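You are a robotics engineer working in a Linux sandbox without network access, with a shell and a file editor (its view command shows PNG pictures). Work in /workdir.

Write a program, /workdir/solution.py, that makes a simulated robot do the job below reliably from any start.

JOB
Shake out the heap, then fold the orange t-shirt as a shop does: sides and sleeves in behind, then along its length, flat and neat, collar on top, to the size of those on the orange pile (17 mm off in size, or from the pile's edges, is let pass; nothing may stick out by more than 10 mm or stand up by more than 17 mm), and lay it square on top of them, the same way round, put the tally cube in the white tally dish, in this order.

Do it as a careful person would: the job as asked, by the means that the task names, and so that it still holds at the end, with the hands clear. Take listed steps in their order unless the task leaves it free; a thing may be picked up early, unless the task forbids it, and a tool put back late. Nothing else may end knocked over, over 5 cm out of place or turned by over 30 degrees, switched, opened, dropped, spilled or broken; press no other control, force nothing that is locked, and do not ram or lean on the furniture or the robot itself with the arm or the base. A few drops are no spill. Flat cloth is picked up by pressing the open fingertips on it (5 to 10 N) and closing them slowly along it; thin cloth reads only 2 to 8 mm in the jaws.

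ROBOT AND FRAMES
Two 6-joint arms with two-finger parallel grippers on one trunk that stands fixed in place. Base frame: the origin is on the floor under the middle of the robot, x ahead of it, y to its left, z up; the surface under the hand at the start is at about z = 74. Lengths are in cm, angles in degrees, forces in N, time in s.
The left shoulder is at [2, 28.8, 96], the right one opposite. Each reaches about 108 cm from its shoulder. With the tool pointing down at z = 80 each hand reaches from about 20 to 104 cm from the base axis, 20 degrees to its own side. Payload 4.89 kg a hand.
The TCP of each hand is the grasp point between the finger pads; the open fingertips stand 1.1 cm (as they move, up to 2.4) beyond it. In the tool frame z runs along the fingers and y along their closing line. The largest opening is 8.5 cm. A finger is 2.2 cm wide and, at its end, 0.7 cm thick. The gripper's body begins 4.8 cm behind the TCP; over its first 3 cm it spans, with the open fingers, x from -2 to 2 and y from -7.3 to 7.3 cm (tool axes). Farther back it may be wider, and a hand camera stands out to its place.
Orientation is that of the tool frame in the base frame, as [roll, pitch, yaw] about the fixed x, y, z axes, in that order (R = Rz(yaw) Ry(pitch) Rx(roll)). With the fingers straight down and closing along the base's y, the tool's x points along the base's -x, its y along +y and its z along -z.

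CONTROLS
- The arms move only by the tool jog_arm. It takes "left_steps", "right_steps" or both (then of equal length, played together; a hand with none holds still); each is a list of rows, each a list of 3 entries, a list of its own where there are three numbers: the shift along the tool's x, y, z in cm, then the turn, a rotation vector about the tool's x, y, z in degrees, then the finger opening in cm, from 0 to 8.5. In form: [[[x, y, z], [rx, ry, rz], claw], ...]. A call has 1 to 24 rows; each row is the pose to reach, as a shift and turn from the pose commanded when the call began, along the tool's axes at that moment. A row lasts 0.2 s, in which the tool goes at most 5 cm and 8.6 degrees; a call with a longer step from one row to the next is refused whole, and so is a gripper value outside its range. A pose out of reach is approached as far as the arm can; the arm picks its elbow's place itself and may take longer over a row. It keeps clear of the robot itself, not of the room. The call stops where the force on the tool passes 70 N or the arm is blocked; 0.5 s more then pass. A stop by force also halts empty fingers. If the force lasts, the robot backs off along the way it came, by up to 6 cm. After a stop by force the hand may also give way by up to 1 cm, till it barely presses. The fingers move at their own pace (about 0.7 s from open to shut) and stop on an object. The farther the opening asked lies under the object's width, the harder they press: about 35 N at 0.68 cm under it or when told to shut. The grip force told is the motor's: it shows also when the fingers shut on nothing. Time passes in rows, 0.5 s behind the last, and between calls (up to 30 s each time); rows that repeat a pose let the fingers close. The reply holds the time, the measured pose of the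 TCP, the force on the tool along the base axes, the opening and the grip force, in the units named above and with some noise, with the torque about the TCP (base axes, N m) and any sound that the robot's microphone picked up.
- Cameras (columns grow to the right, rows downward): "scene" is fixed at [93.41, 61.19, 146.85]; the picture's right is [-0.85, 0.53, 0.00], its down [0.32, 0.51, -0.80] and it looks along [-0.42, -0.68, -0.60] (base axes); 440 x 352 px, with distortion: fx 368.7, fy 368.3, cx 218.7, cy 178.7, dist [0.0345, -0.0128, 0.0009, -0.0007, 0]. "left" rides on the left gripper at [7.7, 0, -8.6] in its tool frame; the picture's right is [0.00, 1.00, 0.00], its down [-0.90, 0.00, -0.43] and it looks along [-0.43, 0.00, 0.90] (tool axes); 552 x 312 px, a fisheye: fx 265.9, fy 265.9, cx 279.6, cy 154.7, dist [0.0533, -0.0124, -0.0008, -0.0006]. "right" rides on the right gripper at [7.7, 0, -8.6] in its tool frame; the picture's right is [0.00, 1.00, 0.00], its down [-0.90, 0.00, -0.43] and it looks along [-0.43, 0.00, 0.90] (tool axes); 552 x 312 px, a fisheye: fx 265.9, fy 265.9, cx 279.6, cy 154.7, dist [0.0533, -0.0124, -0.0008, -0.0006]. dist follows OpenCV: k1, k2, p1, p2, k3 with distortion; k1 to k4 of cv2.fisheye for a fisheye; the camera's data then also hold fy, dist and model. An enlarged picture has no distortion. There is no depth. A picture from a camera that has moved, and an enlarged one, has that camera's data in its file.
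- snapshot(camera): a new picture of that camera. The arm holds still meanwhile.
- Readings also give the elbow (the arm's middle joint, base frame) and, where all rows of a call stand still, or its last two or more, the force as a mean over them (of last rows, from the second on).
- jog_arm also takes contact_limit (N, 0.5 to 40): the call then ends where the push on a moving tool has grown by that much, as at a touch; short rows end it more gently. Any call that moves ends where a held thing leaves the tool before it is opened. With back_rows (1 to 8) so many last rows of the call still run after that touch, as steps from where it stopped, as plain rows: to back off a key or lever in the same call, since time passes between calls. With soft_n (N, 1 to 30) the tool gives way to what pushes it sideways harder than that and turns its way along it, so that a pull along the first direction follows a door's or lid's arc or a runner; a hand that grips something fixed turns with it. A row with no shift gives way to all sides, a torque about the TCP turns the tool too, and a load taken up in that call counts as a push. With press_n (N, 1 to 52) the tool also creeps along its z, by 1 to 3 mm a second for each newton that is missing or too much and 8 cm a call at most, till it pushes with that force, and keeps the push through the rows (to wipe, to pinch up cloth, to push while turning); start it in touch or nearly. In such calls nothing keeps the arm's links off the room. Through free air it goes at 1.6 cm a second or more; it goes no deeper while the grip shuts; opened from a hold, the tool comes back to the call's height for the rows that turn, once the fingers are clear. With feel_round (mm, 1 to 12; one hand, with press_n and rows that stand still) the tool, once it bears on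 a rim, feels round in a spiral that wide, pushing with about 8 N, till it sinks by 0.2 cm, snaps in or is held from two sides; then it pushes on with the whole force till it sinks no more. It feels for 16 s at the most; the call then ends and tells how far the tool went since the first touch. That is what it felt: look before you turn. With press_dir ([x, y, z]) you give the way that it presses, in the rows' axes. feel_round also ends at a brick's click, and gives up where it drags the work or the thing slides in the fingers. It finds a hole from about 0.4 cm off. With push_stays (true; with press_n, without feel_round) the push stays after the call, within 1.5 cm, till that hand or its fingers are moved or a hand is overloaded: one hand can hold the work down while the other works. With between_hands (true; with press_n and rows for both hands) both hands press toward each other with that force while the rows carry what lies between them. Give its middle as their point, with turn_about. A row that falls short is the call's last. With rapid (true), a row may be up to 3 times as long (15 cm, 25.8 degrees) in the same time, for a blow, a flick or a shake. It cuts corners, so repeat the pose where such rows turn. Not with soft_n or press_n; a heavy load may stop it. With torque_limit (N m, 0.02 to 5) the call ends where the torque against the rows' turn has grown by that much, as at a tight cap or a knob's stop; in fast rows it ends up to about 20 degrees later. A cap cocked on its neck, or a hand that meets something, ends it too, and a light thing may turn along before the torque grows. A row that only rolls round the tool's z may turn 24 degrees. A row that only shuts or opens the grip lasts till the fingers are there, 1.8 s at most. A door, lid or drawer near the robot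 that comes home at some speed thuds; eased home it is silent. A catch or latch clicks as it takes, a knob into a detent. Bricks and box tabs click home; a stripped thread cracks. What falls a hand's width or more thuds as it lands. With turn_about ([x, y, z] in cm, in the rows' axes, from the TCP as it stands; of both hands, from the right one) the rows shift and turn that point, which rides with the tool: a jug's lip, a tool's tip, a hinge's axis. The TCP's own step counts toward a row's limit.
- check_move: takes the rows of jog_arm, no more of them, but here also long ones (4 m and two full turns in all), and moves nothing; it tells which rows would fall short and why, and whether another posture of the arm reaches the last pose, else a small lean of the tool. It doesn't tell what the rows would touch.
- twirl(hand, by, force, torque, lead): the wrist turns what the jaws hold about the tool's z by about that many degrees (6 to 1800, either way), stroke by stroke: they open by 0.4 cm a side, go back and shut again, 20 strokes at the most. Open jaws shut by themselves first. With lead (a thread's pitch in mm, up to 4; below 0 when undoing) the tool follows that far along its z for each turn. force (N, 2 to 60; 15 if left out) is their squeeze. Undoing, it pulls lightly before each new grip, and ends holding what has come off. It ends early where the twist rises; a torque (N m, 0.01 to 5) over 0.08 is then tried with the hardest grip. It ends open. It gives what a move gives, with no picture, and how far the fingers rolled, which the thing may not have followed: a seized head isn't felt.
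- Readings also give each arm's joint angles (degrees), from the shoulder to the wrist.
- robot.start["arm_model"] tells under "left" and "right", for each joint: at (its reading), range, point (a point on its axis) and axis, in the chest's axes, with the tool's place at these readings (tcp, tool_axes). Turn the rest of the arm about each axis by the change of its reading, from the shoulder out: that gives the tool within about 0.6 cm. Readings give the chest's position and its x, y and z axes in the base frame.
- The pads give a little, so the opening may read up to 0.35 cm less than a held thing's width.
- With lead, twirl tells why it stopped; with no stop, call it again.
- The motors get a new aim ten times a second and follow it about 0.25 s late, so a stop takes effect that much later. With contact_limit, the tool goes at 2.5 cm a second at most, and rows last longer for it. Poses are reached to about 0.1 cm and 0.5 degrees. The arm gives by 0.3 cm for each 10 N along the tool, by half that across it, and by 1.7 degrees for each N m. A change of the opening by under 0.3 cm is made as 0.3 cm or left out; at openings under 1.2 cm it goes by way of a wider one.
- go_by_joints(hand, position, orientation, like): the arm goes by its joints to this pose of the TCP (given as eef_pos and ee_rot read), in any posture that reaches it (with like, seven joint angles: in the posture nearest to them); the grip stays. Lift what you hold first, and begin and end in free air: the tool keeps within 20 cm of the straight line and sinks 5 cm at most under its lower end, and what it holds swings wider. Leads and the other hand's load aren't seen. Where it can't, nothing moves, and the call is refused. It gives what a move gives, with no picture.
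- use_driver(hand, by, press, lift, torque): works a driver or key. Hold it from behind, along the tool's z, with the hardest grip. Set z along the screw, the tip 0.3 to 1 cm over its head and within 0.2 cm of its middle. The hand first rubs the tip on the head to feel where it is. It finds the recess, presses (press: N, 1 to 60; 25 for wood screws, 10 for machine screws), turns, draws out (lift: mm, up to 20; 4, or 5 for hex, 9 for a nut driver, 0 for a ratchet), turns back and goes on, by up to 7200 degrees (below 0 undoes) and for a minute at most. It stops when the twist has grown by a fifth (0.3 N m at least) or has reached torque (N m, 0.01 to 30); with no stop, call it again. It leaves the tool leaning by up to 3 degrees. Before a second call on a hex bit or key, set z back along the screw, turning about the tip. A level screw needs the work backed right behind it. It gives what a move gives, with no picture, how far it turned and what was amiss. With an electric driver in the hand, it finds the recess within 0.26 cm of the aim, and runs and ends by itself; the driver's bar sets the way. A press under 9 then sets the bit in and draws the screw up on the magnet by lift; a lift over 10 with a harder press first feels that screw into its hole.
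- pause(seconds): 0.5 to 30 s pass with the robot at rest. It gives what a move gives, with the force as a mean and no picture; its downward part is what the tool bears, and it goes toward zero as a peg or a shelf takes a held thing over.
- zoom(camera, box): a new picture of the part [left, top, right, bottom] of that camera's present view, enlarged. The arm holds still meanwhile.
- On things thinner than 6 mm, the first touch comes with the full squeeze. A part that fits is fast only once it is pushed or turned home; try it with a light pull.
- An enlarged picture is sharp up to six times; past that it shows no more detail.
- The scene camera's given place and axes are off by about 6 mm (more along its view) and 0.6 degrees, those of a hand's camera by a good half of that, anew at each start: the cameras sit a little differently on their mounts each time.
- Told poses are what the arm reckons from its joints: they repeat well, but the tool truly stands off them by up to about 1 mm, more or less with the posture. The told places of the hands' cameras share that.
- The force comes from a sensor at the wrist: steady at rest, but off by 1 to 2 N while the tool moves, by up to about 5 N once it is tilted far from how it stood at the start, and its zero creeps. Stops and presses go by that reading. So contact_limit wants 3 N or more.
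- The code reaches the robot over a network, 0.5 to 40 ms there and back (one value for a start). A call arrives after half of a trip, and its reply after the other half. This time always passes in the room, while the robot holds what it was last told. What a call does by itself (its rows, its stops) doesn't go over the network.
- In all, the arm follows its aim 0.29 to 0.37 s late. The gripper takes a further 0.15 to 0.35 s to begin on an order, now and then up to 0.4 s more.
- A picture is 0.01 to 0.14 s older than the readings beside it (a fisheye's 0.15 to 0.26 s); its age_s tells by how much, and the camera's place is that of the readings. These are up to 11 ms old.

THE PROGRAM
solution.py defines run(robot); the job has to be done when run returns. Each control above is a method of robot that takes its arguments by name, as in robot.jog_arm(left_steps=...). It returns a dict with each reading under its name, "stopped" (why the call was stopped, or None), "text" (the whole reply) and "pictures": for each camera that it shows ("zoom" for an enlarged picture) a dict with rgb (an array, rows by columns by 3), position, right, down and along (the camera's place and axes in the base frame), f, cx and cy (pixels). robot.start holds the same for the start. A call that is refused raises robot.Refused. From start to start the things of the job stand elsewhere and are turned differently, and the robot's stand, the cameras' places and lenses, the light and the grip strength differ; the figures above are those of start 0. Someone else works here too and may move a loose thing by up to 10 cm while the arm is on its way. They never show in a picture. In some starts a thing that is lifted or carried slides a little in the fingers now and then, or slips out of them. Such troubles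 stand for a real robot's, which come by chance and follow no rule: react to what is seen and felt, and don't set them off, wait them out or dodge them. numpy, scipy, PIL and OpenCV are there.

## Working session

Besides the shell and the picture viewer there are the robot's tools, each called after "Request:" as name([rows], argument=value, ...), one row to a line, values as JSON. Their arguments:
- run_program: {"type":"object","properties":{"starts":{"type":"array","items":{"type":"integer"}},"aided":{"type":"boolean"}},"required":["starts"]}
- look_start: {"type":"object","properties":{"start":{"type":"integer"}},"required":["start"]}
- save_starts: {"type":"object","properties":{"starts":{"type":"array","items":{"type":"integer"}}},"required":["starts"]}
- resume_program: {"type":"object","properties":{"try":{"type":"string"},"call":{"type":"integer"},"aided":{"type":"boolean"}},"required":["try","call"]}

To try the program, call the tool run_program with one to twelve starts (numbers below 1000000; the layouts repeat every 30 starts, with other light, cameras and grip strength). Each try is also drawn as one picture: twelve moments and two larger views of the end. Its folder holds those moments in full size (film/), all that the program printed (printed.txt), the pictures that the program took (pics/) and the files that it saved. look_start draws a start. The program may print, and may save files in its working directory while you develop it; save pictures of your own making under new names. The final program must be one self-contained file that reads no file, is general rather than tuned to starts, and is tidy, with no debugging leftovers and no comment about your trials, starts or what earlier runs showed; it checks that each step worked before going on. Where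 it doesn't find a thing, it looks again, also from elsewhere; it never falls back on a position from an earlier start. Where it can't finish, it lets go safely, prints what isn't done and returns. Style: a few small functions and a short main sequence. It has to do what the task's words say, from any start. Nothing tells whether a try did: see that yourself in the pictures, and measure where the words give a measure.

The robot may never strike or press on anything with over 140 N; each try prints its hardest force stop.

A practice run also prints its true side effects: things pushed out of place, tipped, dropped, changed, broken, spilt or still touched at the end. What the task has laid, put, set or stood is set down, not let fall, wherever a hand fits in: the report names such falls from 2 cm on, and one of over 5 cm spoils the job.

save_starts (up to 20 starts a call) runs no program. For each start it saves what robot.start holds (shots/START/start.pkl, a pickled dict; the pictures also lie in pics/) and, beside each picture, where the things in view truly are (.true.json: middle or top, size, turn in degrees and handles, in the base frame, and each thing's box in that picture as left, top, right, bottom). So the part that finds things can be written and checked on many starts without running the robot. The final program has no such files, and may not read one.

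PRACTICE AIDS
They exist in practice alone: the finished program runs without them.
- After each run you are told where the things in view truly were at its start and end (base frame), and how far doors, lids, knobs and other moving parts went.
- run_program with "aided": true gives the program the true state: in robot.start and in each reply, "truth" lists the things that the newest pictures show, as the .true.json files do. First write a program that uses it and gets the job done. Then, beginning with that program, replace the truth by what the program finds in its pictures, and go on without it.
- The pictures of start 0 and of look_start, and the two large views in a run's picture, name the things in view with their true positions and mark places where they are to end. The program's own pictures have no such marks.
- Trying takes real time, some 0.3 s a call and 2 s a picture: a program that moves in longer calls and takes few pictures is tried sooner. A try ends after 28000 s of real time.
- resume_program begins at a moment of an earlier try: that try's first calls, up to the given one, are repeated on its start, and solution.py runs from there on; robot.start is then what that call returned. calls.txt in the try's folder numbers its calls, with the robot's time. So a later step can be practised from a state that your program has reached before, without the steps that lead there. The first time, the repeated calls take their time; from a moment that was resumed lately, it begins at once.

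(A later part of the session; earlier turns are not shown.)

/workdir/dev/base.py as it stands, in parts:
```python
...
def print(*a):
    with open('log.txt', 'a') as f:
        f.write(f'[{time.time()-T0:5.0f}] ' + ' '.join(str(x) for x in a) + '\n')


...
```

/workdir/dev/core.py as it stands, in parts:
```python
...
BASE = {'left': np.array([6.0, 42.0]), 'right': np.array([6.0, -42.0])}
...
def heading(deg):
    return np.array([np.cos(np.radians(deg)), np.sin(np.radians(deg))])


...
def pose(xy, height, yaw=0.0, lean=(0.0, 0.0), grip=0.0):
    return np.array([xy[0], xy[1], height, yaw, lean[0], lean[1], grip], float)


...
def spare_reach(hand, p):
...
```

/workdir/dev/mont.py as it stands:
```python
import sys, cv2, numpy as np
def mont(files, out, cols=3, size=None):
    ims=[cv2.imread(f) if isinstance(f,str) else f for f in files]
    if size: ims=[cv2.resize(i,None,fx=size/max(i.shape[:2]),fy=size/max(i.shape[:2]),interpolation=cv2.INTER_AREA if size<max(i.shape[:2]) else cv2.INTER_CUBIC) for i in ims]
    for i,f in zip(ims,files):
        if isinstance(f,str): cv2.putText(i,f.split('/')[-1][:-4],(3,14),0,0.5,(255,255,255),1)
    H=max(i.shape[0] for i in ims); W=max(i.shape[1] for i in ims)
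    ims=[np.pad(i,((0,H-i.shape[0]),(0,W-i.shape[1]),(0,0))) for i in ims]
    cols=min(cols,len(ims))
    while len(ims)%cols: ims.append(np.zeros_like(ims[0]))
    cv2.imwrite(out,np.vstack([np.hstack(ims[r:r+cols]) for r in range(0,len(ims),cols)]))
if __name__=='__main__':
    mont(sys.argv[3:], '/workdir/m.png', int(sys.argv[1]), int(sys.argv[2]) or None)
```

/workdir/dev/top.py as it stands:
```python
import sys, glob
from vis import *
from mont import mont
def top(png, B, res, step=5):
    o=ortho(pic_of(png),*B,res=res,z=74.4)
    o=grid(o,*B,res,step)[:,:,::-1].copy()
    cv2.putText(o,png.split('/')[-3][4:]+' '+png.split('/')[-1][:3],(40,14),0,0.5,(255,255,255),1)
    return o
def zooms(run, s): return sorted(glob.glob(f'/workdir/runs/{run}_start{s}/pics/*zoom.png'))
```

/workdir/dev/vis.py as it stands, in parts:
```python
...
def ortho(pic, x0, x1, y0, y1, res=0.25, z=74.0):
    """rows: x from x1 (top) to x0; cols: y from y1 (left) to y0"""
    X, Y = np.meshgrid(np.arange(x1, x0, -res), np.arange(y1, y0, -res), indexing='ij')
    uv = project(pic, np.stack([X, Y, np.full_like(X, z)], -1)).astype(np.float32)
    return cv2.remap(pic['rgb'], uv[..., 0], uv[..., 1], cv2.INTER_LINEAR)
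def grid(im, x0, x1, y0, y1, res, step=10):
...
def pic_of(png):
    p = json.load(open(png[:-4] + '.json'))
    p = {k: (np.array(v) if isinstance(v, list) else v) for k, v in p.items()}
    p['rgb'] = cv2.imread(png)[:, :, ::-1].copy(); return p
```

Request:
run_program(starts=[12,42,72,102,132,162,192,222,252,282,312,342], aided=true)

```text
start 12: the program ran to its end; ended at 121 s after 65 calls; force stops 0; side effects: none; picture: runs/009_start12/film.png
truly, at the start (base frame, cm): orange t-shirt middle [61.1, 6.7, 77.2], its own corners (two of the hem, then the upper outer ends) [[68.9, 5.2, 74.1], [61.6, 6.1, 74.1], [58.7, 17.4, 74.1], [64.6, -2.1, 74.1]], the middle of its top edge [53.5, 10.9, 74.5], 21% lying open; tally cube middle [60.4, 38.4, 75.2], turned 113.0 degrees; white tally dish top [88.5, -58.4, 74.3], turned 16.0 degrees; folded orange t-shirt middle [62.8, -41.7, 77.1], turned -98.0 degrees; folded orange t-shirt middle [63.8, -42.0, 75.0], turned -101.0 degrees
truly, at the end (base frame, cm): orange t-shirt middle [65.2, -42.4, 79.8], its own corners (two of the hem, then the upper outer ends) [[71.5, -39.9, 78.9], [71.2, -49.5, 78.3], [73.3, -51.3, 75.4], [74.0, -33.5, 75.1]], the middle of its top edge [72.1, -43.5, 78.5], 28% lying open; tally cube middle [60.4, 38.4, 75.2], turned 113.0 degrees; white tally dish top [88.5, -58.4, 74.3], turned 16.0 degrees; folded orange t-shirt middle [62.8, -41.7, 77.1], turned -98.0 degrees; folded orange t-shirt middle [63.8, -42.0, 75.0], turned -101.0 degrees

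start 42: the program ran to its end; ended at 131 s after 65 calls; force stops 0; side effects: none; picture: runs/009_start42/film.png
truly, at the start (base frame, cm): orange t-shirt middle [61.1, 6.7, 77.2], its own corners (two of the hem, then the upper outer ends) [[68.9, 5.2, 74.1], [61.6, 6.2, 74.1], [58.7, 17.5, 74.1], [64.6, -2.1, 74.1]], the middle of its top edge [53.5, 10.9, 74.5], 21% lying open; tally cube middle [60.4, 38.4, 75.2], turned 113.0 degrees; white tally dish top [88.5, -58.3, 74.3], turned 16.0 degrees; folded orange t-shirt middle [62.8, -41.6, 77.1], turned -98.0 degrees; folded orange t-shirt middle [63.8, -42.0, 75.0], turned -101.0 degrees
truly, at the end (base frame, cm): orange t-shirt middle [62.2, -41.8, 80.0], its own corners (two of the hem, then the upper outer ends) [[69.2, -35.1, 79.4], [68.6, -46.8, 79.3], [67.4, -49.2, 79.7], [64.6, -37.5, 79.9]], the middle of its top edge [70.0, -42.7, 78.3], 27% lying open; tally cube middle [60.4, 38.4, 75.2], turned 113.0 degrees; white tally dish top [88.5, -58.3, 74.3], turned 16.0 degrees; folded orange t-shirt middle [62.8, -41.6, 77.1], turned -98.0 degrees; folded orange t-shirt middle [63.8, -42.0, 75.0], turned -101.0 degrees

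start 72: the program ran to its end; ended at 127 s after 65 calls; force stops 0; side effects: none; picture: runs/009_start72/film.png
truly, at the start (base frame, cm): orange t-shirt middle [61.1, 6.7, 77.2], its own corners (two of the hem, then the upper outer ends) [[68.9, 5.2, 74.1], [61.6, 6.2, 74.1], [58.7, 17.5, 74.1], [64.6, -2.1, 74.1]], the middle of its top edge [53.5, 10.9, 74.5], 21% lying open; tally cube middle [60.4, 38.4, 75.2], turned 113.0 degrees; white tally dish top [88.5, -58.3, 74.3], turned 16.0 degrees; folded orange t-shirt middle [62.8, -41.6, 77.1], turned -98.0 degrees; folded orange t-shirt middle [63.8, -42.0, 75.0], turned -101.0 degrees
truly, at the end (base frame, cm): orange t-shirt middle [61.3, -41.0, 79.9], its own corners (two of the hem, then the upper outer ends) [[68.0, -36.5, 79.0], [66.9, -48.0, 78.3], [75.9, -44.7, 78.7], [59.1, -37.5, 79.2]], the middle of its top edge [68.8, -43.5, 78.3], 26% lying open; tally cube middle [60.4, 38.4, 75.2], turned 113.0 degrees; white tally dish top [88.5, -58.3, 74.3], turned 16.0 degrees; folded orange t-shirt middle [62.8, -41.6, 77.1], turned -98.0 degrees; folded orange t-shirt middle [63.8, -42.0, 75.0], turned -101.0 degrees

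start 102: the program ran to its end; ended at 124 s after 64 calls; force stops 0; side effects: none; picture: runs/009_start102/film.png
truly, at the start (base frame, cm): orange t-shirt middle [61.1, 6.7, 77.2], its own corners (two of the hem, then the upper outer ends) [[68.9, 5.2, 74.1], [61.6, 6.1, 74.1], [58.7, 17.4, 74.1], [64.6, -2.1, 74.1]], the middle of its top edge [53.5, 10.9, 74.5], 21% lying open; tally cube middle [60.4, 38.4, 75.2], turned 113.0 degrees; white tally dish top [88.5, -58.4, 74.3], turned 16.0 degrees; folded orange t-shirt middle [62.8, -41.7, 77.1], turned -98.0 degrees; folded orange t-shirt middle [63.8, -42.0, 75.0], turned -101.0 degrees
truly, at the end (base frame, cm): orange t-shirt middle [66.0, -42.3, 79.6], its own corners (two of the hem, then the upper outer ends) [[70.9, -40.1, 78.3], [71.2, -49.9, 78.4], [74.5, -49.7, 75.1], [75.3, -32.0, 74.1]], the middle of its top edge [72.3, -42.9, 78.3], 29% lying open; tally cube middle [60.4, 38.4, 75.2], turned 113.0 degrees; white tally dish top [88.5, -58.4, 74.3], turned 16.0 degrees; folded orange t-shirt middle [62.8, -41.7, 77.1], turned -98.0 degrees; folded orange t-shirt middle [63.8, -42.0, 75.0], turned -101.0 degrees

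start 132: the program ran to its end; ended at 129 s after 65 calls; force stops 0; side effects: none; picture: runs/009_start132/film.png
truly, at the start (base frame, cm): orange t-shirt middle [61.1, 6.7, 77.2], its own corners (two of the hem, then the upper outer ends) [[68.9, 5.2, 74.1], [61.6, 6.1, 74.1], [58.7, 17.4, 74.1], [64.6, -2.1, 74.1]], the middle of its top edge [53.5, 10.9, 74.5], 21% lying open; tally cube middle [60.4, 38.4, 75.2], turned 113.0 degrees; white tally dish top [88.5, -58.4, 74.3], turned 16.0 degrees; folded orange t-shirt middle [62.8, -41.7, 77.1], turned -98.0 degrees; folded orange t-shirt middle [63.8, -42.0, 75.0], turned -101.0 degrees
truly, at the end (base frame, cm): orange t-shirt middle [62.3, -41.4, 79.8], its own corners (two of the hem, then the upper outer ends) [[70.4, -31.0, 75.9], [69.5, -52.0, 78.2], [65.8, -46.0, 80.1], [64.4, -37.5, 79.6]], the middle of its top edge [70.2, -42.7, 78.3], 30% lying open; tally cube middle [60.4, 38.4, 75.2], turned 113.0 degrees; white tally dish top [88.5, -58.4, 74.3], turned 16.0 degrees; folded orange t-shirt middle [62.8, -41.7, 77.1], turned -98.0 degrees; folded orange t-shirt middle [63.8, -42.0, 75.0], turned -101.0 degrees

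start 162: the program ran to its end; ended at 126 s after 64 calls; force stops 0; side effects: none; picture: runs/009_start162/film.png
truly, at the start (base frame, cm): orange t-shirt middle [61.1, 6.7, 77.2], its own corners (two of the hem, then the upper outer ends) [[68.9, 5.2, 74.1], [61.6, 6.2, 74.1], [58.7, 17.5, 74.1], [64.6, -2.1, 74.1]], the middle of its top edge [53.5, 10.9, 74.5], 21% lying open; tally cube middle [60.4, 38.4, 75.2], turned 113.0 degrees; white tally dish top [88.5, -58.3, 74.3], turned 16.0 degrees; folded orange t-shirt middle [62.8, -41.6, 77.1], turned -98.0 degrees; folded orange t-shirt middle [63.8, -42.0, 75.0], turned -101.0 degrees
truly, at the end (base frame, cm): orange t-shirt middle [58.1, -41.0, 79.7], its own corners (two of the hem, then the upper outer ends) [[65.9, -37.3, 78.9], [63.4, -44.3, 78.4], [58.8, -43.5, 79.8], [59.6, -38.2, 80.7]], the middle of its top edge [68.4, -41.5, 78.3], 26% lying open; tally cube middle [60.4, 38.4, 75.2], turned 113.0 degrees; white tally dish top [88.5, -58.3, 74.3], turned 16.0 degrees; folded orange t-shirt middle [62.8, -41.6, 77.1], turned -98.0 degrees; folded orange t-shirt middle [63.8, -42.0, 75.0], turned -101.0 degrees

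start 192: the program ran to its end; ended at 121 s after 64 calls; force stops 0; side effects: none; picture: runs/009_start192/film.png
truly, at the start (base frame, cm): orange t-shirt middle [61.1, 6.7, 77.2], its own corners (two of the hem, then the upper outer ends) [[68.9, 5.2, 74.1], [61.6, 6.2, 74.1], [58.7, 17.5, 74.1], [64.6, -2.1, 74.1]], the middle of its top edge [53.5, 10.9, 74.5], 21% lying open; tally cube middle [60.4, 38.4, 75.2], turned 113.0 degrees; white tally dish top [88.5, -58.3, 74.3], turned 16.0 degrees; folded orange t-shirt middle [62.8, -41.6, 77.1], turned -98.0 degrees; folded orange t-shirt middle [63.8, -42.0, 75.0], turned -101.0 degrees; white tally dish middle [88.5, -58.3, 75.7], turned 16.0 degrees
truly, at the end (base frame, cm): orange t-shirt middle [65.3, -42.3, 79.9], its own corners (two of the hem, then the upper outer ends) [[74.0, -38.0, 78.4], [70.9, -47.1, 78.3], [77.2, -46.6, 76.8], [73.2, -33.1, 76.3]], the middle of its top edge [68.5, -43.8, 79.0], 27% lying open; tally cube middle [60.4, 38.4, 75.2], turned 113.0 degrees; white tally dish top [88.5, -58.3, 74.3], turned 16.0 degrees; folded orange t-shirt middle [62.8, -41.6, 77.1], turned -98.0 degrees; folded orange t-shirt middle [63.8, -42.0, 75.0], turned -101.0 degrees

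start 222: the program ran to its end; ended at 123 s after 65 calls; force stops 0; side effects: none; picture: runs/009_start222/film.png
truly, at the start (base frame, cm): orange t-shirt middle [61.1, 6.7, 77.2], its own corners (two of the hem, then the upper outer ends) [[68.9, 5.2, 74.1], [61.6, 6.1, 74.1], [58.7, 17.4, 74.1], [64.6, -2.1, 74.1]], the middle of its top edge [53.5, 10.9, 74.5], 21% lying open; tally cube middle [60.4, 38.4, 75.2], turned 113.0 degrees; white tally dish top [88.5, -58.4, 74.3], turned 16.0 degrees; folded orange t-shirt middle [62.8, -41.7, 77.1], turned -98.0 degrees; folded orange t-shirt middle [63.8, -42.0, 75.0], turned -101.0 degrees
truly, at the end (base frame, cm): orange t-shirt middle [62.2, -41.8, 80.4], its own corners (two of the hem, then the upper outer ends) [[65.7, -38.8, 78.3], [66.7, -46.1, 78.8], [63.2, -47.9, 80.8], [74.8, -38.0, 77.6]], the middle of its top edge [68.4, -43.1, 78.6], 24% lying open; tally cube middle [60.4, 38.4, 75.2], turned 113.0 degrees; white tally dish top [88.5, -58.4, 74.3], turned 16.0 degrees; folded orange t-shirt middle [62.8, -41.7, 77.1], turned -98.0 degrees; folded orange t-shirt middle [63.8, -42.0, 75.0], turned -101.0 degrees

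start 252: the program ran to its end; ended at 121 s after 65 calls; force stops 0; side effects: none; picture: runs/009_start252/film.png
truly, at the start (base frame, cm): orange t-shirt middle [61.1, 6.7, 77.2], its own corners (two of the hem, then the upper outer ends) [[68.9, 5.2, 74.1], [61.6, 6.1, 74.1], [58.7, 17.4, 74.1], [64.6, -2.1, 74.1]], the middle of its top edge [53.5, 10.9, 74.5], 21% lying open; tally cube middle [60.4, 38.4, 75.2], turned 113.0 degrees; white tally dish top [88.5, -58.4, 74.3], turned 16.0 degrees; folded orange t-shirt middle [62.8, -41.7, 77.1], turned -98.0 degrees; folded orange t-shirt middle [63.8, -42.0, 75.0], turned -101.0 degrees
truly, at the end (base frame, cm): orange t-shirt middle [61.0, -42.2, 80.4], its own corners (two of the hem, then the upper outer ends) [[65.9, -35.8, 78.3], [66.5, -45.2, 78.3], [75.3, -47.9, 80.1], [62.5, -39.5, 81.9]], the middle of its top edge [68.6, -42.6, 78.5], 25% lying open; tally cube middle [60.4, 38.4, 75.2], turned 113.0 degrees; white tally dish top [88.5, -58.4, 74.3], turned 16.0 degrees; folded orange t-shirt middle [62.8, -41.7, 77.1], turned -98.0 degrees; folded orange t-shirt middle [63.8, -42.0, 75.0], turned -101.0 degrees

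start 282: the program ran to its end; ended at 123 s after 63 calls; force stops 0; side effects: none; picture: runs/009_start282/film.png
truly, at the start (base frame, cm): orange t-shirt middle [61.1, 6.7, 77.2], its own corners (two of the hem, then the upper outer ends) [[68.9, 5.2, 74.1], [61.6, 6.1, 74.1], [58.7, 17.4, 74.1], [64.6, -2.1, 74.1]], the middle of its top edge [53.5, 10.9, 74.5], 21% lying open; tally cube middle [60.4, 38.4, 75.2], turned 113.0 degrees; white tally dish top [88.5, -58.4, 74.3], turned 16.0 degrees; folded orange t-shirt middle [62.8, -41.7, 77.1], turned -98.0 degrees; folded orange t-shirt middle [63.8, -42.0, 75.0], turned -101.0 degrees
truly, at the end (base frame, cm): orange t-shirt middle [64.2, -42.4, 79.9], its own corners (two of the hem, then the upper outer ends) [[76.8, -37.4, 75.2], [75.2, -39.3, 79.1], [68.2, -44.9, 79.0], [76.5, -43.8, 76.1]], the middle of its top edge [59.9, -49.2, 79.5], 26% lying open; tally cube middle [60.4, 38.4, 75.2], turned 113.0 degrees; white tally dish top [88.5, -58.4, 74.3], turned 16.0 degrees; folded orange t-shirt middle [62.8, -41.7, 77.1], turned -98.0 degrees; folded orange t-shirt middle [63.8, -42.0, 75.0], turned -101.0 degrees

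start 312: the program ran to its end; ended at 130 s after 62 calls; force stops 0; side effects: none; picture: runs/009_start312/film.png
truly, at the start (base frame, cm): orange t-shirt middle [61.1, 6.7, 77.2], its own corners (two of the hem, then the upper outer ends) [[68.9, 5.2, 74.1], [61.6, 6.1, 74.1], [58.7, 17.4, 74.1], [64.6, -2.1, 74.1]], the middle of its top edge [53.5, 10.9, 74.5], 21% lying open; tally cube middle [60.4, 38.4, 75.2], turned 113.0 degrees; white tally dish top [88.5, -58.4, 74.3], turned 16.0 degrees; folded orange t-shirt middle [62.8, -41.7, 77.1], turned -98.0 degrees; folded orange t-shirt middle [63.8, -42.0, 75.0], turned -101.0 degrees
truly, at the end (base frame, cm): orange t-shirt middle [59.9, -41.1, 80.8], its own corners (two of the hem, then the upper outer ends) [[64.7, -37.7, 78.3], [64.0, -44.2, 78.7], [55.0, -40.9, 80.4], [55.2, -42.1, 79.2]], the middle of its top edge [73.0, -40.9, 79.1], 21% lying open; tally cube middle [60.4, 38.4, 75.2], turned 113.0 degrees; white tally dish top [88.5, -58.4, 74.3], turned 16.0 degrees; folded orange t-shirt middle [62.8, -41.7, 77.1], turned -98.0 degrees; folded orange t-shirt middle [63.8, -42.0, 75.0], turned -101.0 degrees

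start 342: the program ran to its end; ended at 119 s after 62 calls; force stops 0; side effects: none; picture: runs/009_start342/film.png
truly, at the start (base frame, cm): orange t-shirt middle [61.1, 6.7, 77.2], its own corners (two of the hem, then the upper outer ends) [[68.9, 5.2, 74.1], [61.6, 6.1, 74.1], [58.7, 17.4, 74.1], [64.6, -2.1, 74.1]], the middle of its top edge [53.5, 10.9, 74.5], 21% lying open; tally cube middle [60.4, 38.4, 75.2], turned 113.0 degrees; white tally dish top [88.5, -58.4, 74.3], turned 16.0 degrees; folded orange t-shirt middle [62.8, -41.7, 77.1], turned -98.0 degrees; folded orange t-shirt middle [63.8, -42.0, 75.0], turned -101.0 degrees
truly, at the end (base frame, cm): orange t-shirt middle [60.1, -40.6, 80.7], its own corners (two of the hem, then the upper outer ends) [[65.9, -38.0, 78.3], [62.8, -44.2, 78.9], [54.3, -40.2, 78.8], [55.2, -39.2, 78.6]], the middle of its top edge [74.4, -42.3, 78.7], 20% lying open; tally cube middle [60.4, 38.4, 75.2], turned 113.0 degrees; white tally dish top [88.5, -58.4, 74.3], turned 16.0 degrees; folded orange t-shirt middle [62.8, -41.7, 77.1], turned -98.0 degrees; folded orange t-shirt middle [63.8, -42.0, 75.0], turned -101.0 degrees
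```

```bash
cd /workdir/dev; cat > sheet.py <<'E'
import sys
from top import *
S=[12,42,72,102,132,162,192,222,252,282,312,342]
def sheet(run, idx, B, res, starts=S, cols=4, z=74.4, out='/workdir/m.png'):
    ims=[]
    for s in starts:
        for k in (idx if isinstance(idx,(list,tuple)) else [idx]):
            zs=zooms(run,s)
            try:
                o=ortho(pic_of(zs[k]),*B,res=res,z=z); o=grid(o,*B,res,5)[:,:,::-1].copy()
                cv2.putText(o,f'{s} v{S.index(s) if s in S else ""} {k}',(30,14),0,0.5,(255,255,255),1); ims.append(o)
            except IndexError: ims.append(np.zeros((10,10,3),np.uint8))
    mont(ims,out,cols)
E
python3 -c "
from sheet import *
print(len(zooms('009',12)))
sheet('009',1,(43,98,-24,32),0.15)"; cut -c1-230 ../runs/009_start12/log.txt
```

```text
7
[   0] variant 0
[  31] down t 3.8 l [59.7, 17.0, 0.3, -53.8, 0.0, -0.2] F[-0.2, 0.3, 5.8] w3.55 g0.2 r [64.8, -3.3, 0.4, -16.8, 0.1, 0.3] F[-0.1, 0.0, 8.9] w3.58 g1.4 
[  95] shut t 6.3 l [59.6, 16.9, 0.4, -53.9, 0.1, -0.2] F[-2.7, -0.5, 8.7] w0.26 g41.1 r [64.8, -3.3, 0.5, -16.8, 0.1, 0.2] F[0.4, 1.7, 7.4] w0.26 g40.8 
[ 206] up t 11.2 l [43.9, 26.5, 37.0, -89.9, 0.1, 0.1] F[0.9, -1.3, -0.2] w0.26 g40.6 r [43.9, -18.5, 37.0, 89.9, 0.1, 0.1] F[-0.2, 1.2, -0.2] w0.26 g40.7 
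[ 293] laid t 16.7 l [82.0, 26.5, 1.2, -90.0, -20.0, 0.1] F[0.7, -1.1, 0.3] w0.26 g40.5 r [82.0, -18.5, 1.2, 89.9, -20.1, 0.1] F[-0.3, 1.7, 0.8] w0.26 g40.9 
[ 340] one {'own_corners': [[51.7, -9.0, 74.9], [55.3, 20.7, 74.2], [79.7, 25.9, 74.8], [81.1, -17.6, 74.1]], 'neck': [74.7, 3.6, 74.6], 'top_z': 77.0, 'lies_open': 0.71}
[ 340] hem [52.79, 6.1] -6.52 0.32 [55.15, 21.6] [51.55, -9.15]
[ 354] down t 27.9 l [56.2, 19.8, 0.2, -96.6, 0.2, -0.0] F[0.0, 0.2, 6.4] w3.55 g0.9 r [53.0, -7.7, 0.2, 83.1, 0.1, 0.1] F[-0.8, 0.1, 5.5] w3.55 g0.1 
[ 397] shut t 30.2 l [56.2, 19.9, 0.4, -96.6, 0.6, -0.1] F[1.2, 0.2, 8.5] w0.32 g40.8 r [53.1, -7.7, 0.3, 83.1, 0.6, 0.0] F[1.9, -0.7, 8.4] w0.29 g41.0 
[ 460] up t 33.7 l [96.0, 18.1, 45.0, -89.9, 45.1, 0.0] F[-0.2, 0.8, -0.7] w0.32 g40.5 r [96.0, -10.0, 45.0, 89.7, 44.9, -0.2] F[1.5, 0.0, -0.1] w0.29 g40.9 
[ 462] hang {'own_corners': [[95.7, -11.7, 119.1], [96.0, 19.0, 118.9], [96.6, 20.3, 86.2], [97.0, -13.6, 87.6]], 'neck': [101.8, 5.7, 79.2], 'top_z': 120.3, 'lies_open': 0.21}
[ 525] laid t 37.8 l [49.0, 18.0, 1.2, -89.9, 25.3, 0.1] F[0.2, 0.7, 0.4] w0.32 g41.1 r [49.0, -10.0, 1.2, 90.1, 25.2, 0.1] F[1.0, -0.5, 0.2] w0.29 g41.0 
[ 563] two {'own_corners': [[47.5, -11.8, 74.8], [47.0, 19.4, 74.2], [78.0, 20.9, 74.5], [77.2, -12.6, 74.1]], 'neck': [89.3, 5.6, 74.2], 'top_z': 77.2, 'lies_open': 0.93}
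[ 563] flat [46.68, 3.96] 1.55 0.37 32.74 44.03
[ 588] down t 49.0 l [79.7, 22.8, 0.4, 1.7, 0.1, -0.2] F[-1.2, -0.6, 8.4] w3.52 g1.5 r [48.1, 18.4, 0.2, 1.7, 0.1, -0.2] F[-0.9, 0.2, 4.8] w3.49 g0.3 
[ 631] shut t 51.3 l [79.7, 21.3, 0.5, 1.7, 0.2, -0.2] F[0.4, 3.3, 8.2] w0.35 g40.8 r [48.1, 16.7, 0.4, 1.7, 0.4, 0.1] F[0.3, -0.7, 8.3] w0.32 g40.6 
[ 631] fold left [79.64, 22.85] [48.08, 18.34] [80.05, 7.37] [48.3, 10.17]
[ 684] over t 54.0 l [80.0, 7.4, 1.5, 1.7, -0.8, 25.0] F[0.5, 0.2, 1.1] w0.35 g40.7 r [48.3, 10.1, 1.5, 1.6, -0.8, 24.8] F[0.0, 1.0, 0.7] w0.32 g41.3 
[ 735] side {'own_corners': [[47.5, -11.8, 74.8], [47.1, 8.8, 76.0], [78.4, 9.4, 75.7], [77.2, -12.6, 74.1]], 'neck': [89.3, 5.5, 74.2], 'top_z': 77.9, 'lies_open': 0.73}
[ 756] down t 63.4 l [49.0, -10.6, 0.3, 1.3, 0.1, -0.2] F[0.6, 0.6, 5.2] w3.52 g0.4 r [78.2, -14.1, 0.4, 1.6, 0.1, 0.2] F[-1.5, 0.4, 8.7] w3.52 g1.1 
[ 792] shut t 65.0 l [48.9, -9.1, 0.4, 1.8, 0.3, -0.3] F[1.1, -2.0, 8.5] w0.29 g40.7 r [78.3, -12.5, 0.5, 1.6, 0.1, -0.2] F[0.2, -2.5, 8.1] w0.29 g41.0 
[ 792] fold right [78.22, -14.15] [48.92, -10.61] [77.75, 3.25] [48.68, -1.86]
[ 865] over t 67.7 l [48.7, -1.9, 1.4, 1.6, 0.8, -24.9] F[0.4, 0.0, 0.1] w0.29 g40.2 r [77.7, 3.2, 1.5, 1.4, 2.0, -24.1] F[0.4, -1.5, 0.7] w0.29 g40.5 
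[ 923] side {'own_corners': [[46.7, -0.3, 76.0], [47.1, 8.8, 76.0], [78.6, 9.5, 75.9], [76.8, 1.8, 75.6]], 'neck': [89.3, 5.5, 74.2], 'top_z': 78.1, 'lies_open': 0.54}
[ 923] strip [46.67, 4.35] 1.14 19.08 -0.42 43.85
[ 941] down t 78.5 l [47.6, 11.6, 0.4, -88.9, 0.4, -10.0] F[-0.4, 1.0, 5.0] w4.03 g0.2 r [47.9, -2.9, 0.5, 91.2, 0.2, 10.0] F[-0.5, 0.5, 6.2] w4.0 g0.6 
[ 975] shut t 80.2 l [49.3, 11.7, 0.6, -88.9, 0.5, -10.0] F[-2.2, 0.4, 7.7] w0.29 g40.8 r [49.7, -2.9, 0.7, 91.1, 0.0, 10.3] F[-2.0, 0.3, 8.0] w0.32 g40.6 
[1074] over t 84.9 l [85.1, 12.4, 2.5, -88.8, -16.4, -11.6] F[0.5, 0.2, -0.3] w0.29 g40.6 r [85.4, -2.2, 2.6, 91.2, -10.2, 14.7] F[-0.9, 0.6, 0.2] w0.32 g40.7 
[1132] packet {'own_corners': [[89.5, 0.8, 75.6], [87.6, 9.7, 74.7], [79.3, 9.6, 75.9], [77.1, 2.3, 75.8]], 'neck': [89.4, 5.7, 74.2], 'top_z': 78.0, 'lies_open': 0.27}
[1132] packet 22.46 19.51 [68.18, 4.5]
[1175] down t 99.9 l [45.0, 45.1, 30.0, -0.0, 0.1, 0.0] F[0.6, -0.2, 0.0] w4.03 g0.1 r [69.2, 4.5, 0.4, 91.2, 0.3, 0.0] F[0.8, -0.1, 2.2] w4.03 g0.9 
[1209] shut t 101.6 l [45.0, 45.1, 30.0, -0.0, 0.1, 0.0] F[0.6, 0.2, -0.2] w4.03 g0.1 r [70.2, 4.6, 0.5, 91.2, -0.0, 0.3] F[0.4, 0.1, 6.5] w0.35 g41.0 
[1258] lifted t 104.2 l [45.0, 45.1, 30.0, -0.0, 0.1, 0.0] F[0.7, 0.4, -0.1] w4.03 g0.0 r [88.2, 4.9, 29.3, 91.2, 18.8, 10.5] F[0.1, 0.5, -0.5] w0.35 g40.6 
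[1264] hang {'own_corners': [[92.7, 1.0, 83.6], [89.6, 9.7, 82.5], [83.8, 9.3, 80.4], [89.5, 3.0, 93.0]], 'neck': [95.3, 7.7, 83.8], 'top_z': 105.1, 'lies_open': 0.12}
[1351] hang {'own_corners': [[73.5, -41.1, 83.2], [75.1, -47.4, 82.9], [79.2, -50.9, 80.6], [79.9, -37.3, 81.2]], 'neck': [72.5, -42.3, 83.5], 'top_z': 106.0, 'lies_open': 0.15}
[1412] set t 114.4 l [45.0, 45.1, 29.9, -0.0, 0.1, 0.0] F[0.8, 0.0, 0.2] w4.03 g0.0 r [53.4, -40.4, 5.8, -98.0, 29.5, -4.1] F[1.5, -1.1, 0.3] w0.32 g41.6 
[1444] done {'own_corners': [[71.5, -39.9, 78.9], [71.2, -49.5, 78.3], [73.3, -51.3, 75.4], [74.0, -33.5, 75.1]], 'neck': [72.1, -43.5, 78.5], 'top_z': 83.6, 'lies_open': 0.28}
```

View /workdir/m.png

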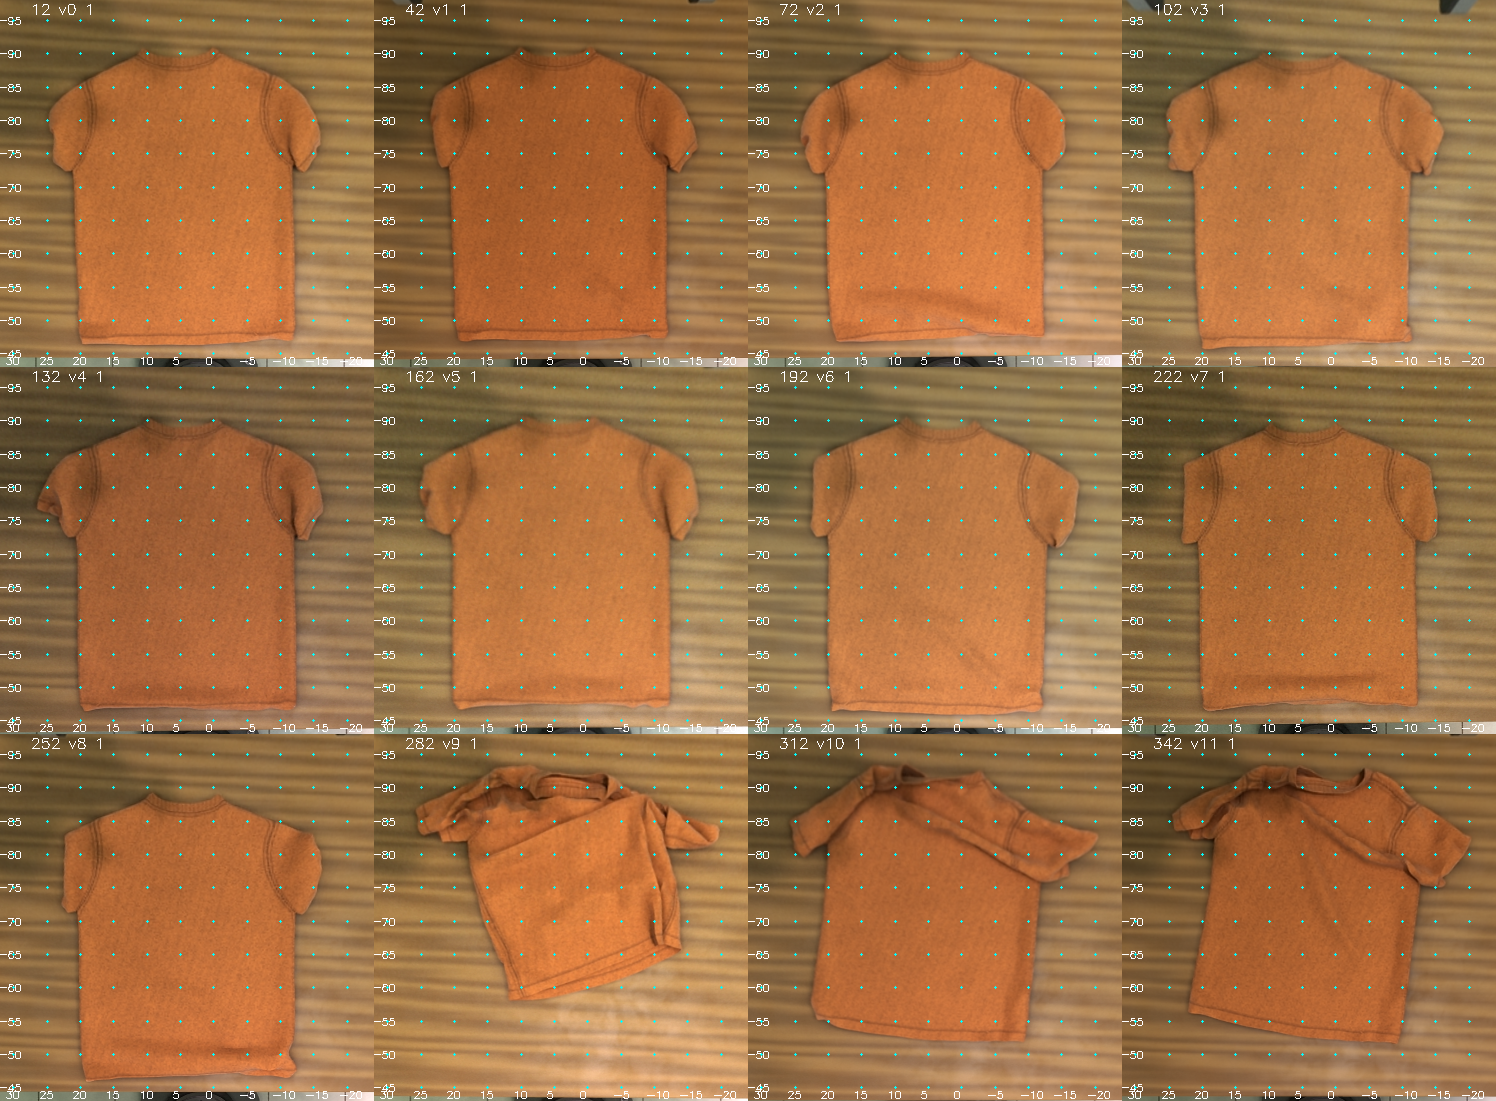

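```bash
cd /workdir/dev; python3 -c "
from sheet import *
sheet('009',[3,4],(44,95,-10,18),0.115,S[:9],6,z=75)
import shutil; shutil.copy('/workdir/m.png','/workdir/m2.png')
sheet('009',6,(45,83,-60,-24),0.1,S[:9],5,z=79.5)
"
```

```text
(no output)
```

View /workdir/m2.png

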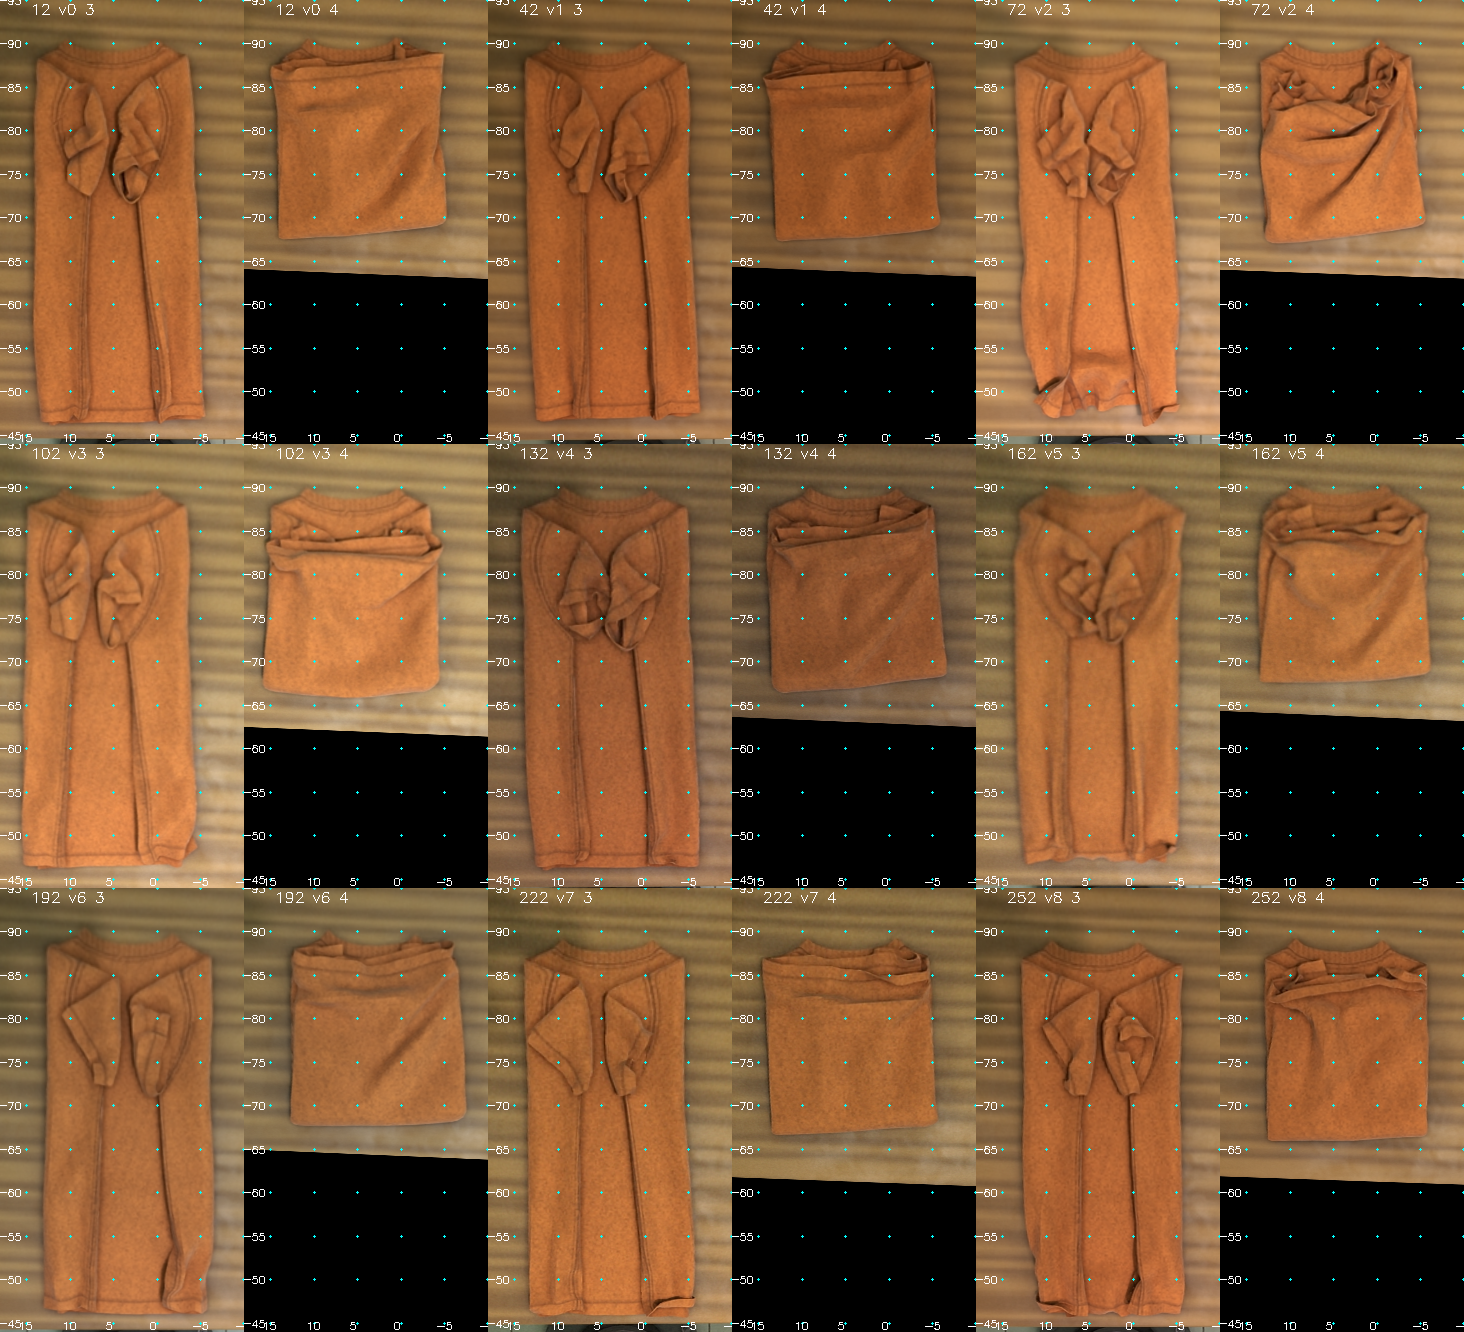

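View /workdir/m.png

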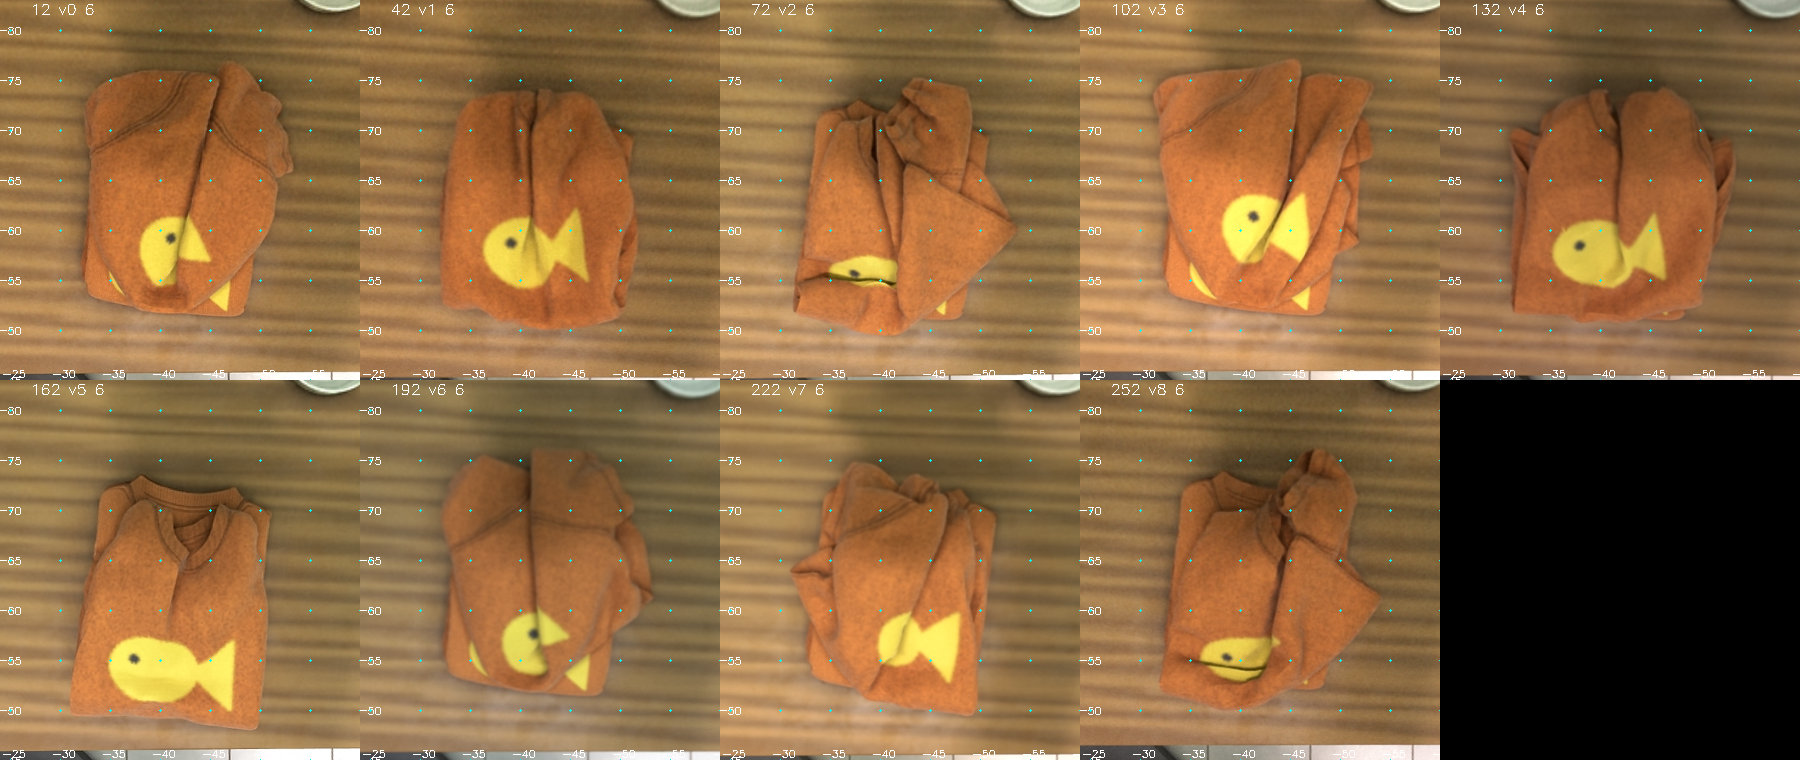

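```bash
cd /workdir/dev; for s in 12 42 72 102 132 162 192 222 252; do echo $s $(grep -E "\] (one|two|side|packet|done) \{" ../runs/009_start$s/log.txt | sed -E "s/.*\] (\w+) .*top_z': ([0-9.]+).*/\1 \2/" | tr '\n' ' ') $(grep -E "\] (strip|packet) [0-9\[]" ../runs/009_start$s/log.txt | cut -c8-); done
python3 - <<'E'
import sys; sys.path.insert(0,'.')
from core import *
for h in (6,15,25,45):
    out=[]
    for lean in (0,15,30,45,60,75):
        u=heading(-55)
        r=max(r for r in np.arange(60,115,0.5) if spare_reach('left',pose(BASE['left']+r*u,h,0,lean*u))>0.5)
        out.append(r)
    print(h,out)
E
grep -E "shut|down|stopped" ../runs/009_start162/log.txt | cut -c1-190 | tail -6; cat ../runs/009_start12/calls.txt | tr '\n' ';' | sed 's/ s jog_arm//g'
```

```text
12 one 77.0 two 77.2 side 77.9 side 78.1 packet 78.0 done 83.6 strip [46.67, 4.35] 1.14 19.08 -0.42 43.85 packet 22.46 19.51 [68.18, 4.5]
42 one 77.3 two 76.9 side 77.9 side 77.5 packet 77.9 done 84.0 strip [47.13, 3.33] 2.07 19.06 -0.35 43.36 packet 22.59 19.33 [67.93, 3.7]
72 one 77.0 two 77.4 side 77.7 side 77.9 packet 79.4 done 84.2 strip [47.34, 3.24] 2.38 17.71 0.22 43.02 packet 22.66 18.39 [67.88, 3.8]
102 one 77.2 two 77.1 side 77.9 side 77.7 packet 78.9 done 82.9 strip [46.25, 5.58] 0.36 19.37 0.05 43.66 packet 23.59 20.35 [66.06, 5.57]
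132 one 77.5 two 77.1 side 77.0 side 77.5 packet 78.0 done 82.8 strip [46.88, 3.46] 1.98 19.66 -0.84 43.4 packet 22.87 20.16 [67.17, 3.63]
162 one 77.0 two 77.5 side 77.4 side 77.5 packet 79.0 done 82.7 strip [47.43, 3.97] 0.4 18.9 -0.54 43.01 packet 22.35 19.47 [67.93, 3.81]
192 one 76.9 two 76.5 side 76.7 side 76.9 packet 78.0 done 82.9 strip [46.12, 3.43] -0.43 19.29 -0.24 44.4 packet 21.92 19.93 [68.0, 2.74]
222 one 77.1 two 76.2 side 77.1 side 77.5 packet 77.9 done 85.2 strip [47.35, 3.71] 1.78 18.54 -1.63 42.0 packet 22.03 19.32 [67.17, 4.18]
252 one 77.3 two 76.8 side 77.3 side 77.3 packet 78.6 done 84.7 strip [46.69, 3.07] 1.19 18.23 -0.91 42.48 packet 22.79 18.48 [66.19, 3.27]
6 [np.float64(91.0), np.float64(98.0), np.float64(104.0), np.float64(107.5), np.float64(109.0), np.float64(108.0)]
15 [np.float64(89.5), np.float64(97.0), np.float64(103.0), np.float64(107.5), np.float64(110.0), np.float64(109.5)]
25 [np.float64(86.5), np.float64(94.0), np.float64(101.0), np.float64(106.5), np.float64(109.5), np.float64(110.0)]
45 [np.float64(75.5), np.float64(84.5), np.float64(93.0), np.float64(100.0), np.float64(105.0), np.float64(107.5)]
[ 838] down t 64.5 l [49.0, -10.7, 0.2, 0.1, -0.0, 0.1] F[-0.3, 0.8, 2.6] w3.51 g0.8 r [77.0, -14.7, 0.3, 0.1, 0.3, 0.1] F[-1.2, -0.4, 8.2] w3.51 g0.9 
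[ 883] shut t 66.3 l [49.0, -9.2, 0.3, -0.0, 0.2, -0.1] F[0.6, -2.6, 7.4] w0.29 g44.0 r [77.0, -13.1, 0.5, 0.2, 0.3, 0.3] F[-0.7, -0.3, 8.5] w0.36 g41.3 
[1026] down t 80.8 l [48.3, 11.2, 0.4, -89.5, 0.2, -10.0] F[0.1, -0.5, 0.9] w4.03 g0.0 r [48.4, -3.2, 0.4, 90.4, 0.1, 9.9] F[-1.3, -1.0, 2.6] w4.03 g0.3 
[1064] shut t 82.5 l [50.2, 11.2, 0.5, -89.5, 0.3, -10.1] F[-1.0, -0.3, 7.9] w0.23 g43.4 r [50.5, -3.2, 0.6, 90.4, 0.5, 10.0] F[1.8, -2.8, 8.9] w0.36 g43.4 
[1269] down t 103.6 l [45.0, 45.0, 30.1, 0.0, 0.0, -0.1] F[0.2, 0.2, -0.5] w4.03 g0.0 r [70.4, 3.8, 0.4, 90.2, -0.1, -0.0] F[0.3, -0.6, 1.0] w7.05 g0.5 
[1359] shut t 107.6 l [45.0, 45.0, 30.1, 0.0, 0.0, -0.1] F[0.8, 0.3, 0.1] w4.03 g0.0 r [72.4, 3.8, 0.7, 90.4, 0.4, -0.1] F[1.0, -0.8, 9.5] w0.75 g22.2 
1 2.8;2 3.8;3 6.3;4 11.2;5 13.0;6 16.7;7 18.2;8 19.4;9 22.7;10 22.7 s zoom;11 22.9 s snapshot;12 26.9;13 27.9;14 30.2;15 33.7;16 33.7 s snapshot;17 37.8;18 39.2;19 40.5;20 44.0;21 44.0 s zoom;22 44.1 s snapshot;23 48.0;24 49.0;25 51.3;26 54.0;27 55.4;28 56.7;29 59.4;30 59.4 s zoom;31 59.5 s snapshot;32 62.3;33 63.4;34 65.0;35 67.7;36 69.2;37 70.6;38 73.8;39 73.9 s zoom;40 74.0 s snapshot;41 77.5;42 78.5;43 80.2;44 84.9;45 86.4;46 87.6;47 91.6;48 91.6 s zoom;49 91.7 s snapshot;50 94.9;51 98.9;52 99.9;53 101.6;54 104.2;55 104.3 s zoom;56 104.3 s snapshot;57 109.8;58 110.7;59 110.7 s snapshot;60 114.4;61 115.8;62 117.1;63 120.5;64 120.6 s zoom;65 120.7 s snapshot;
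```

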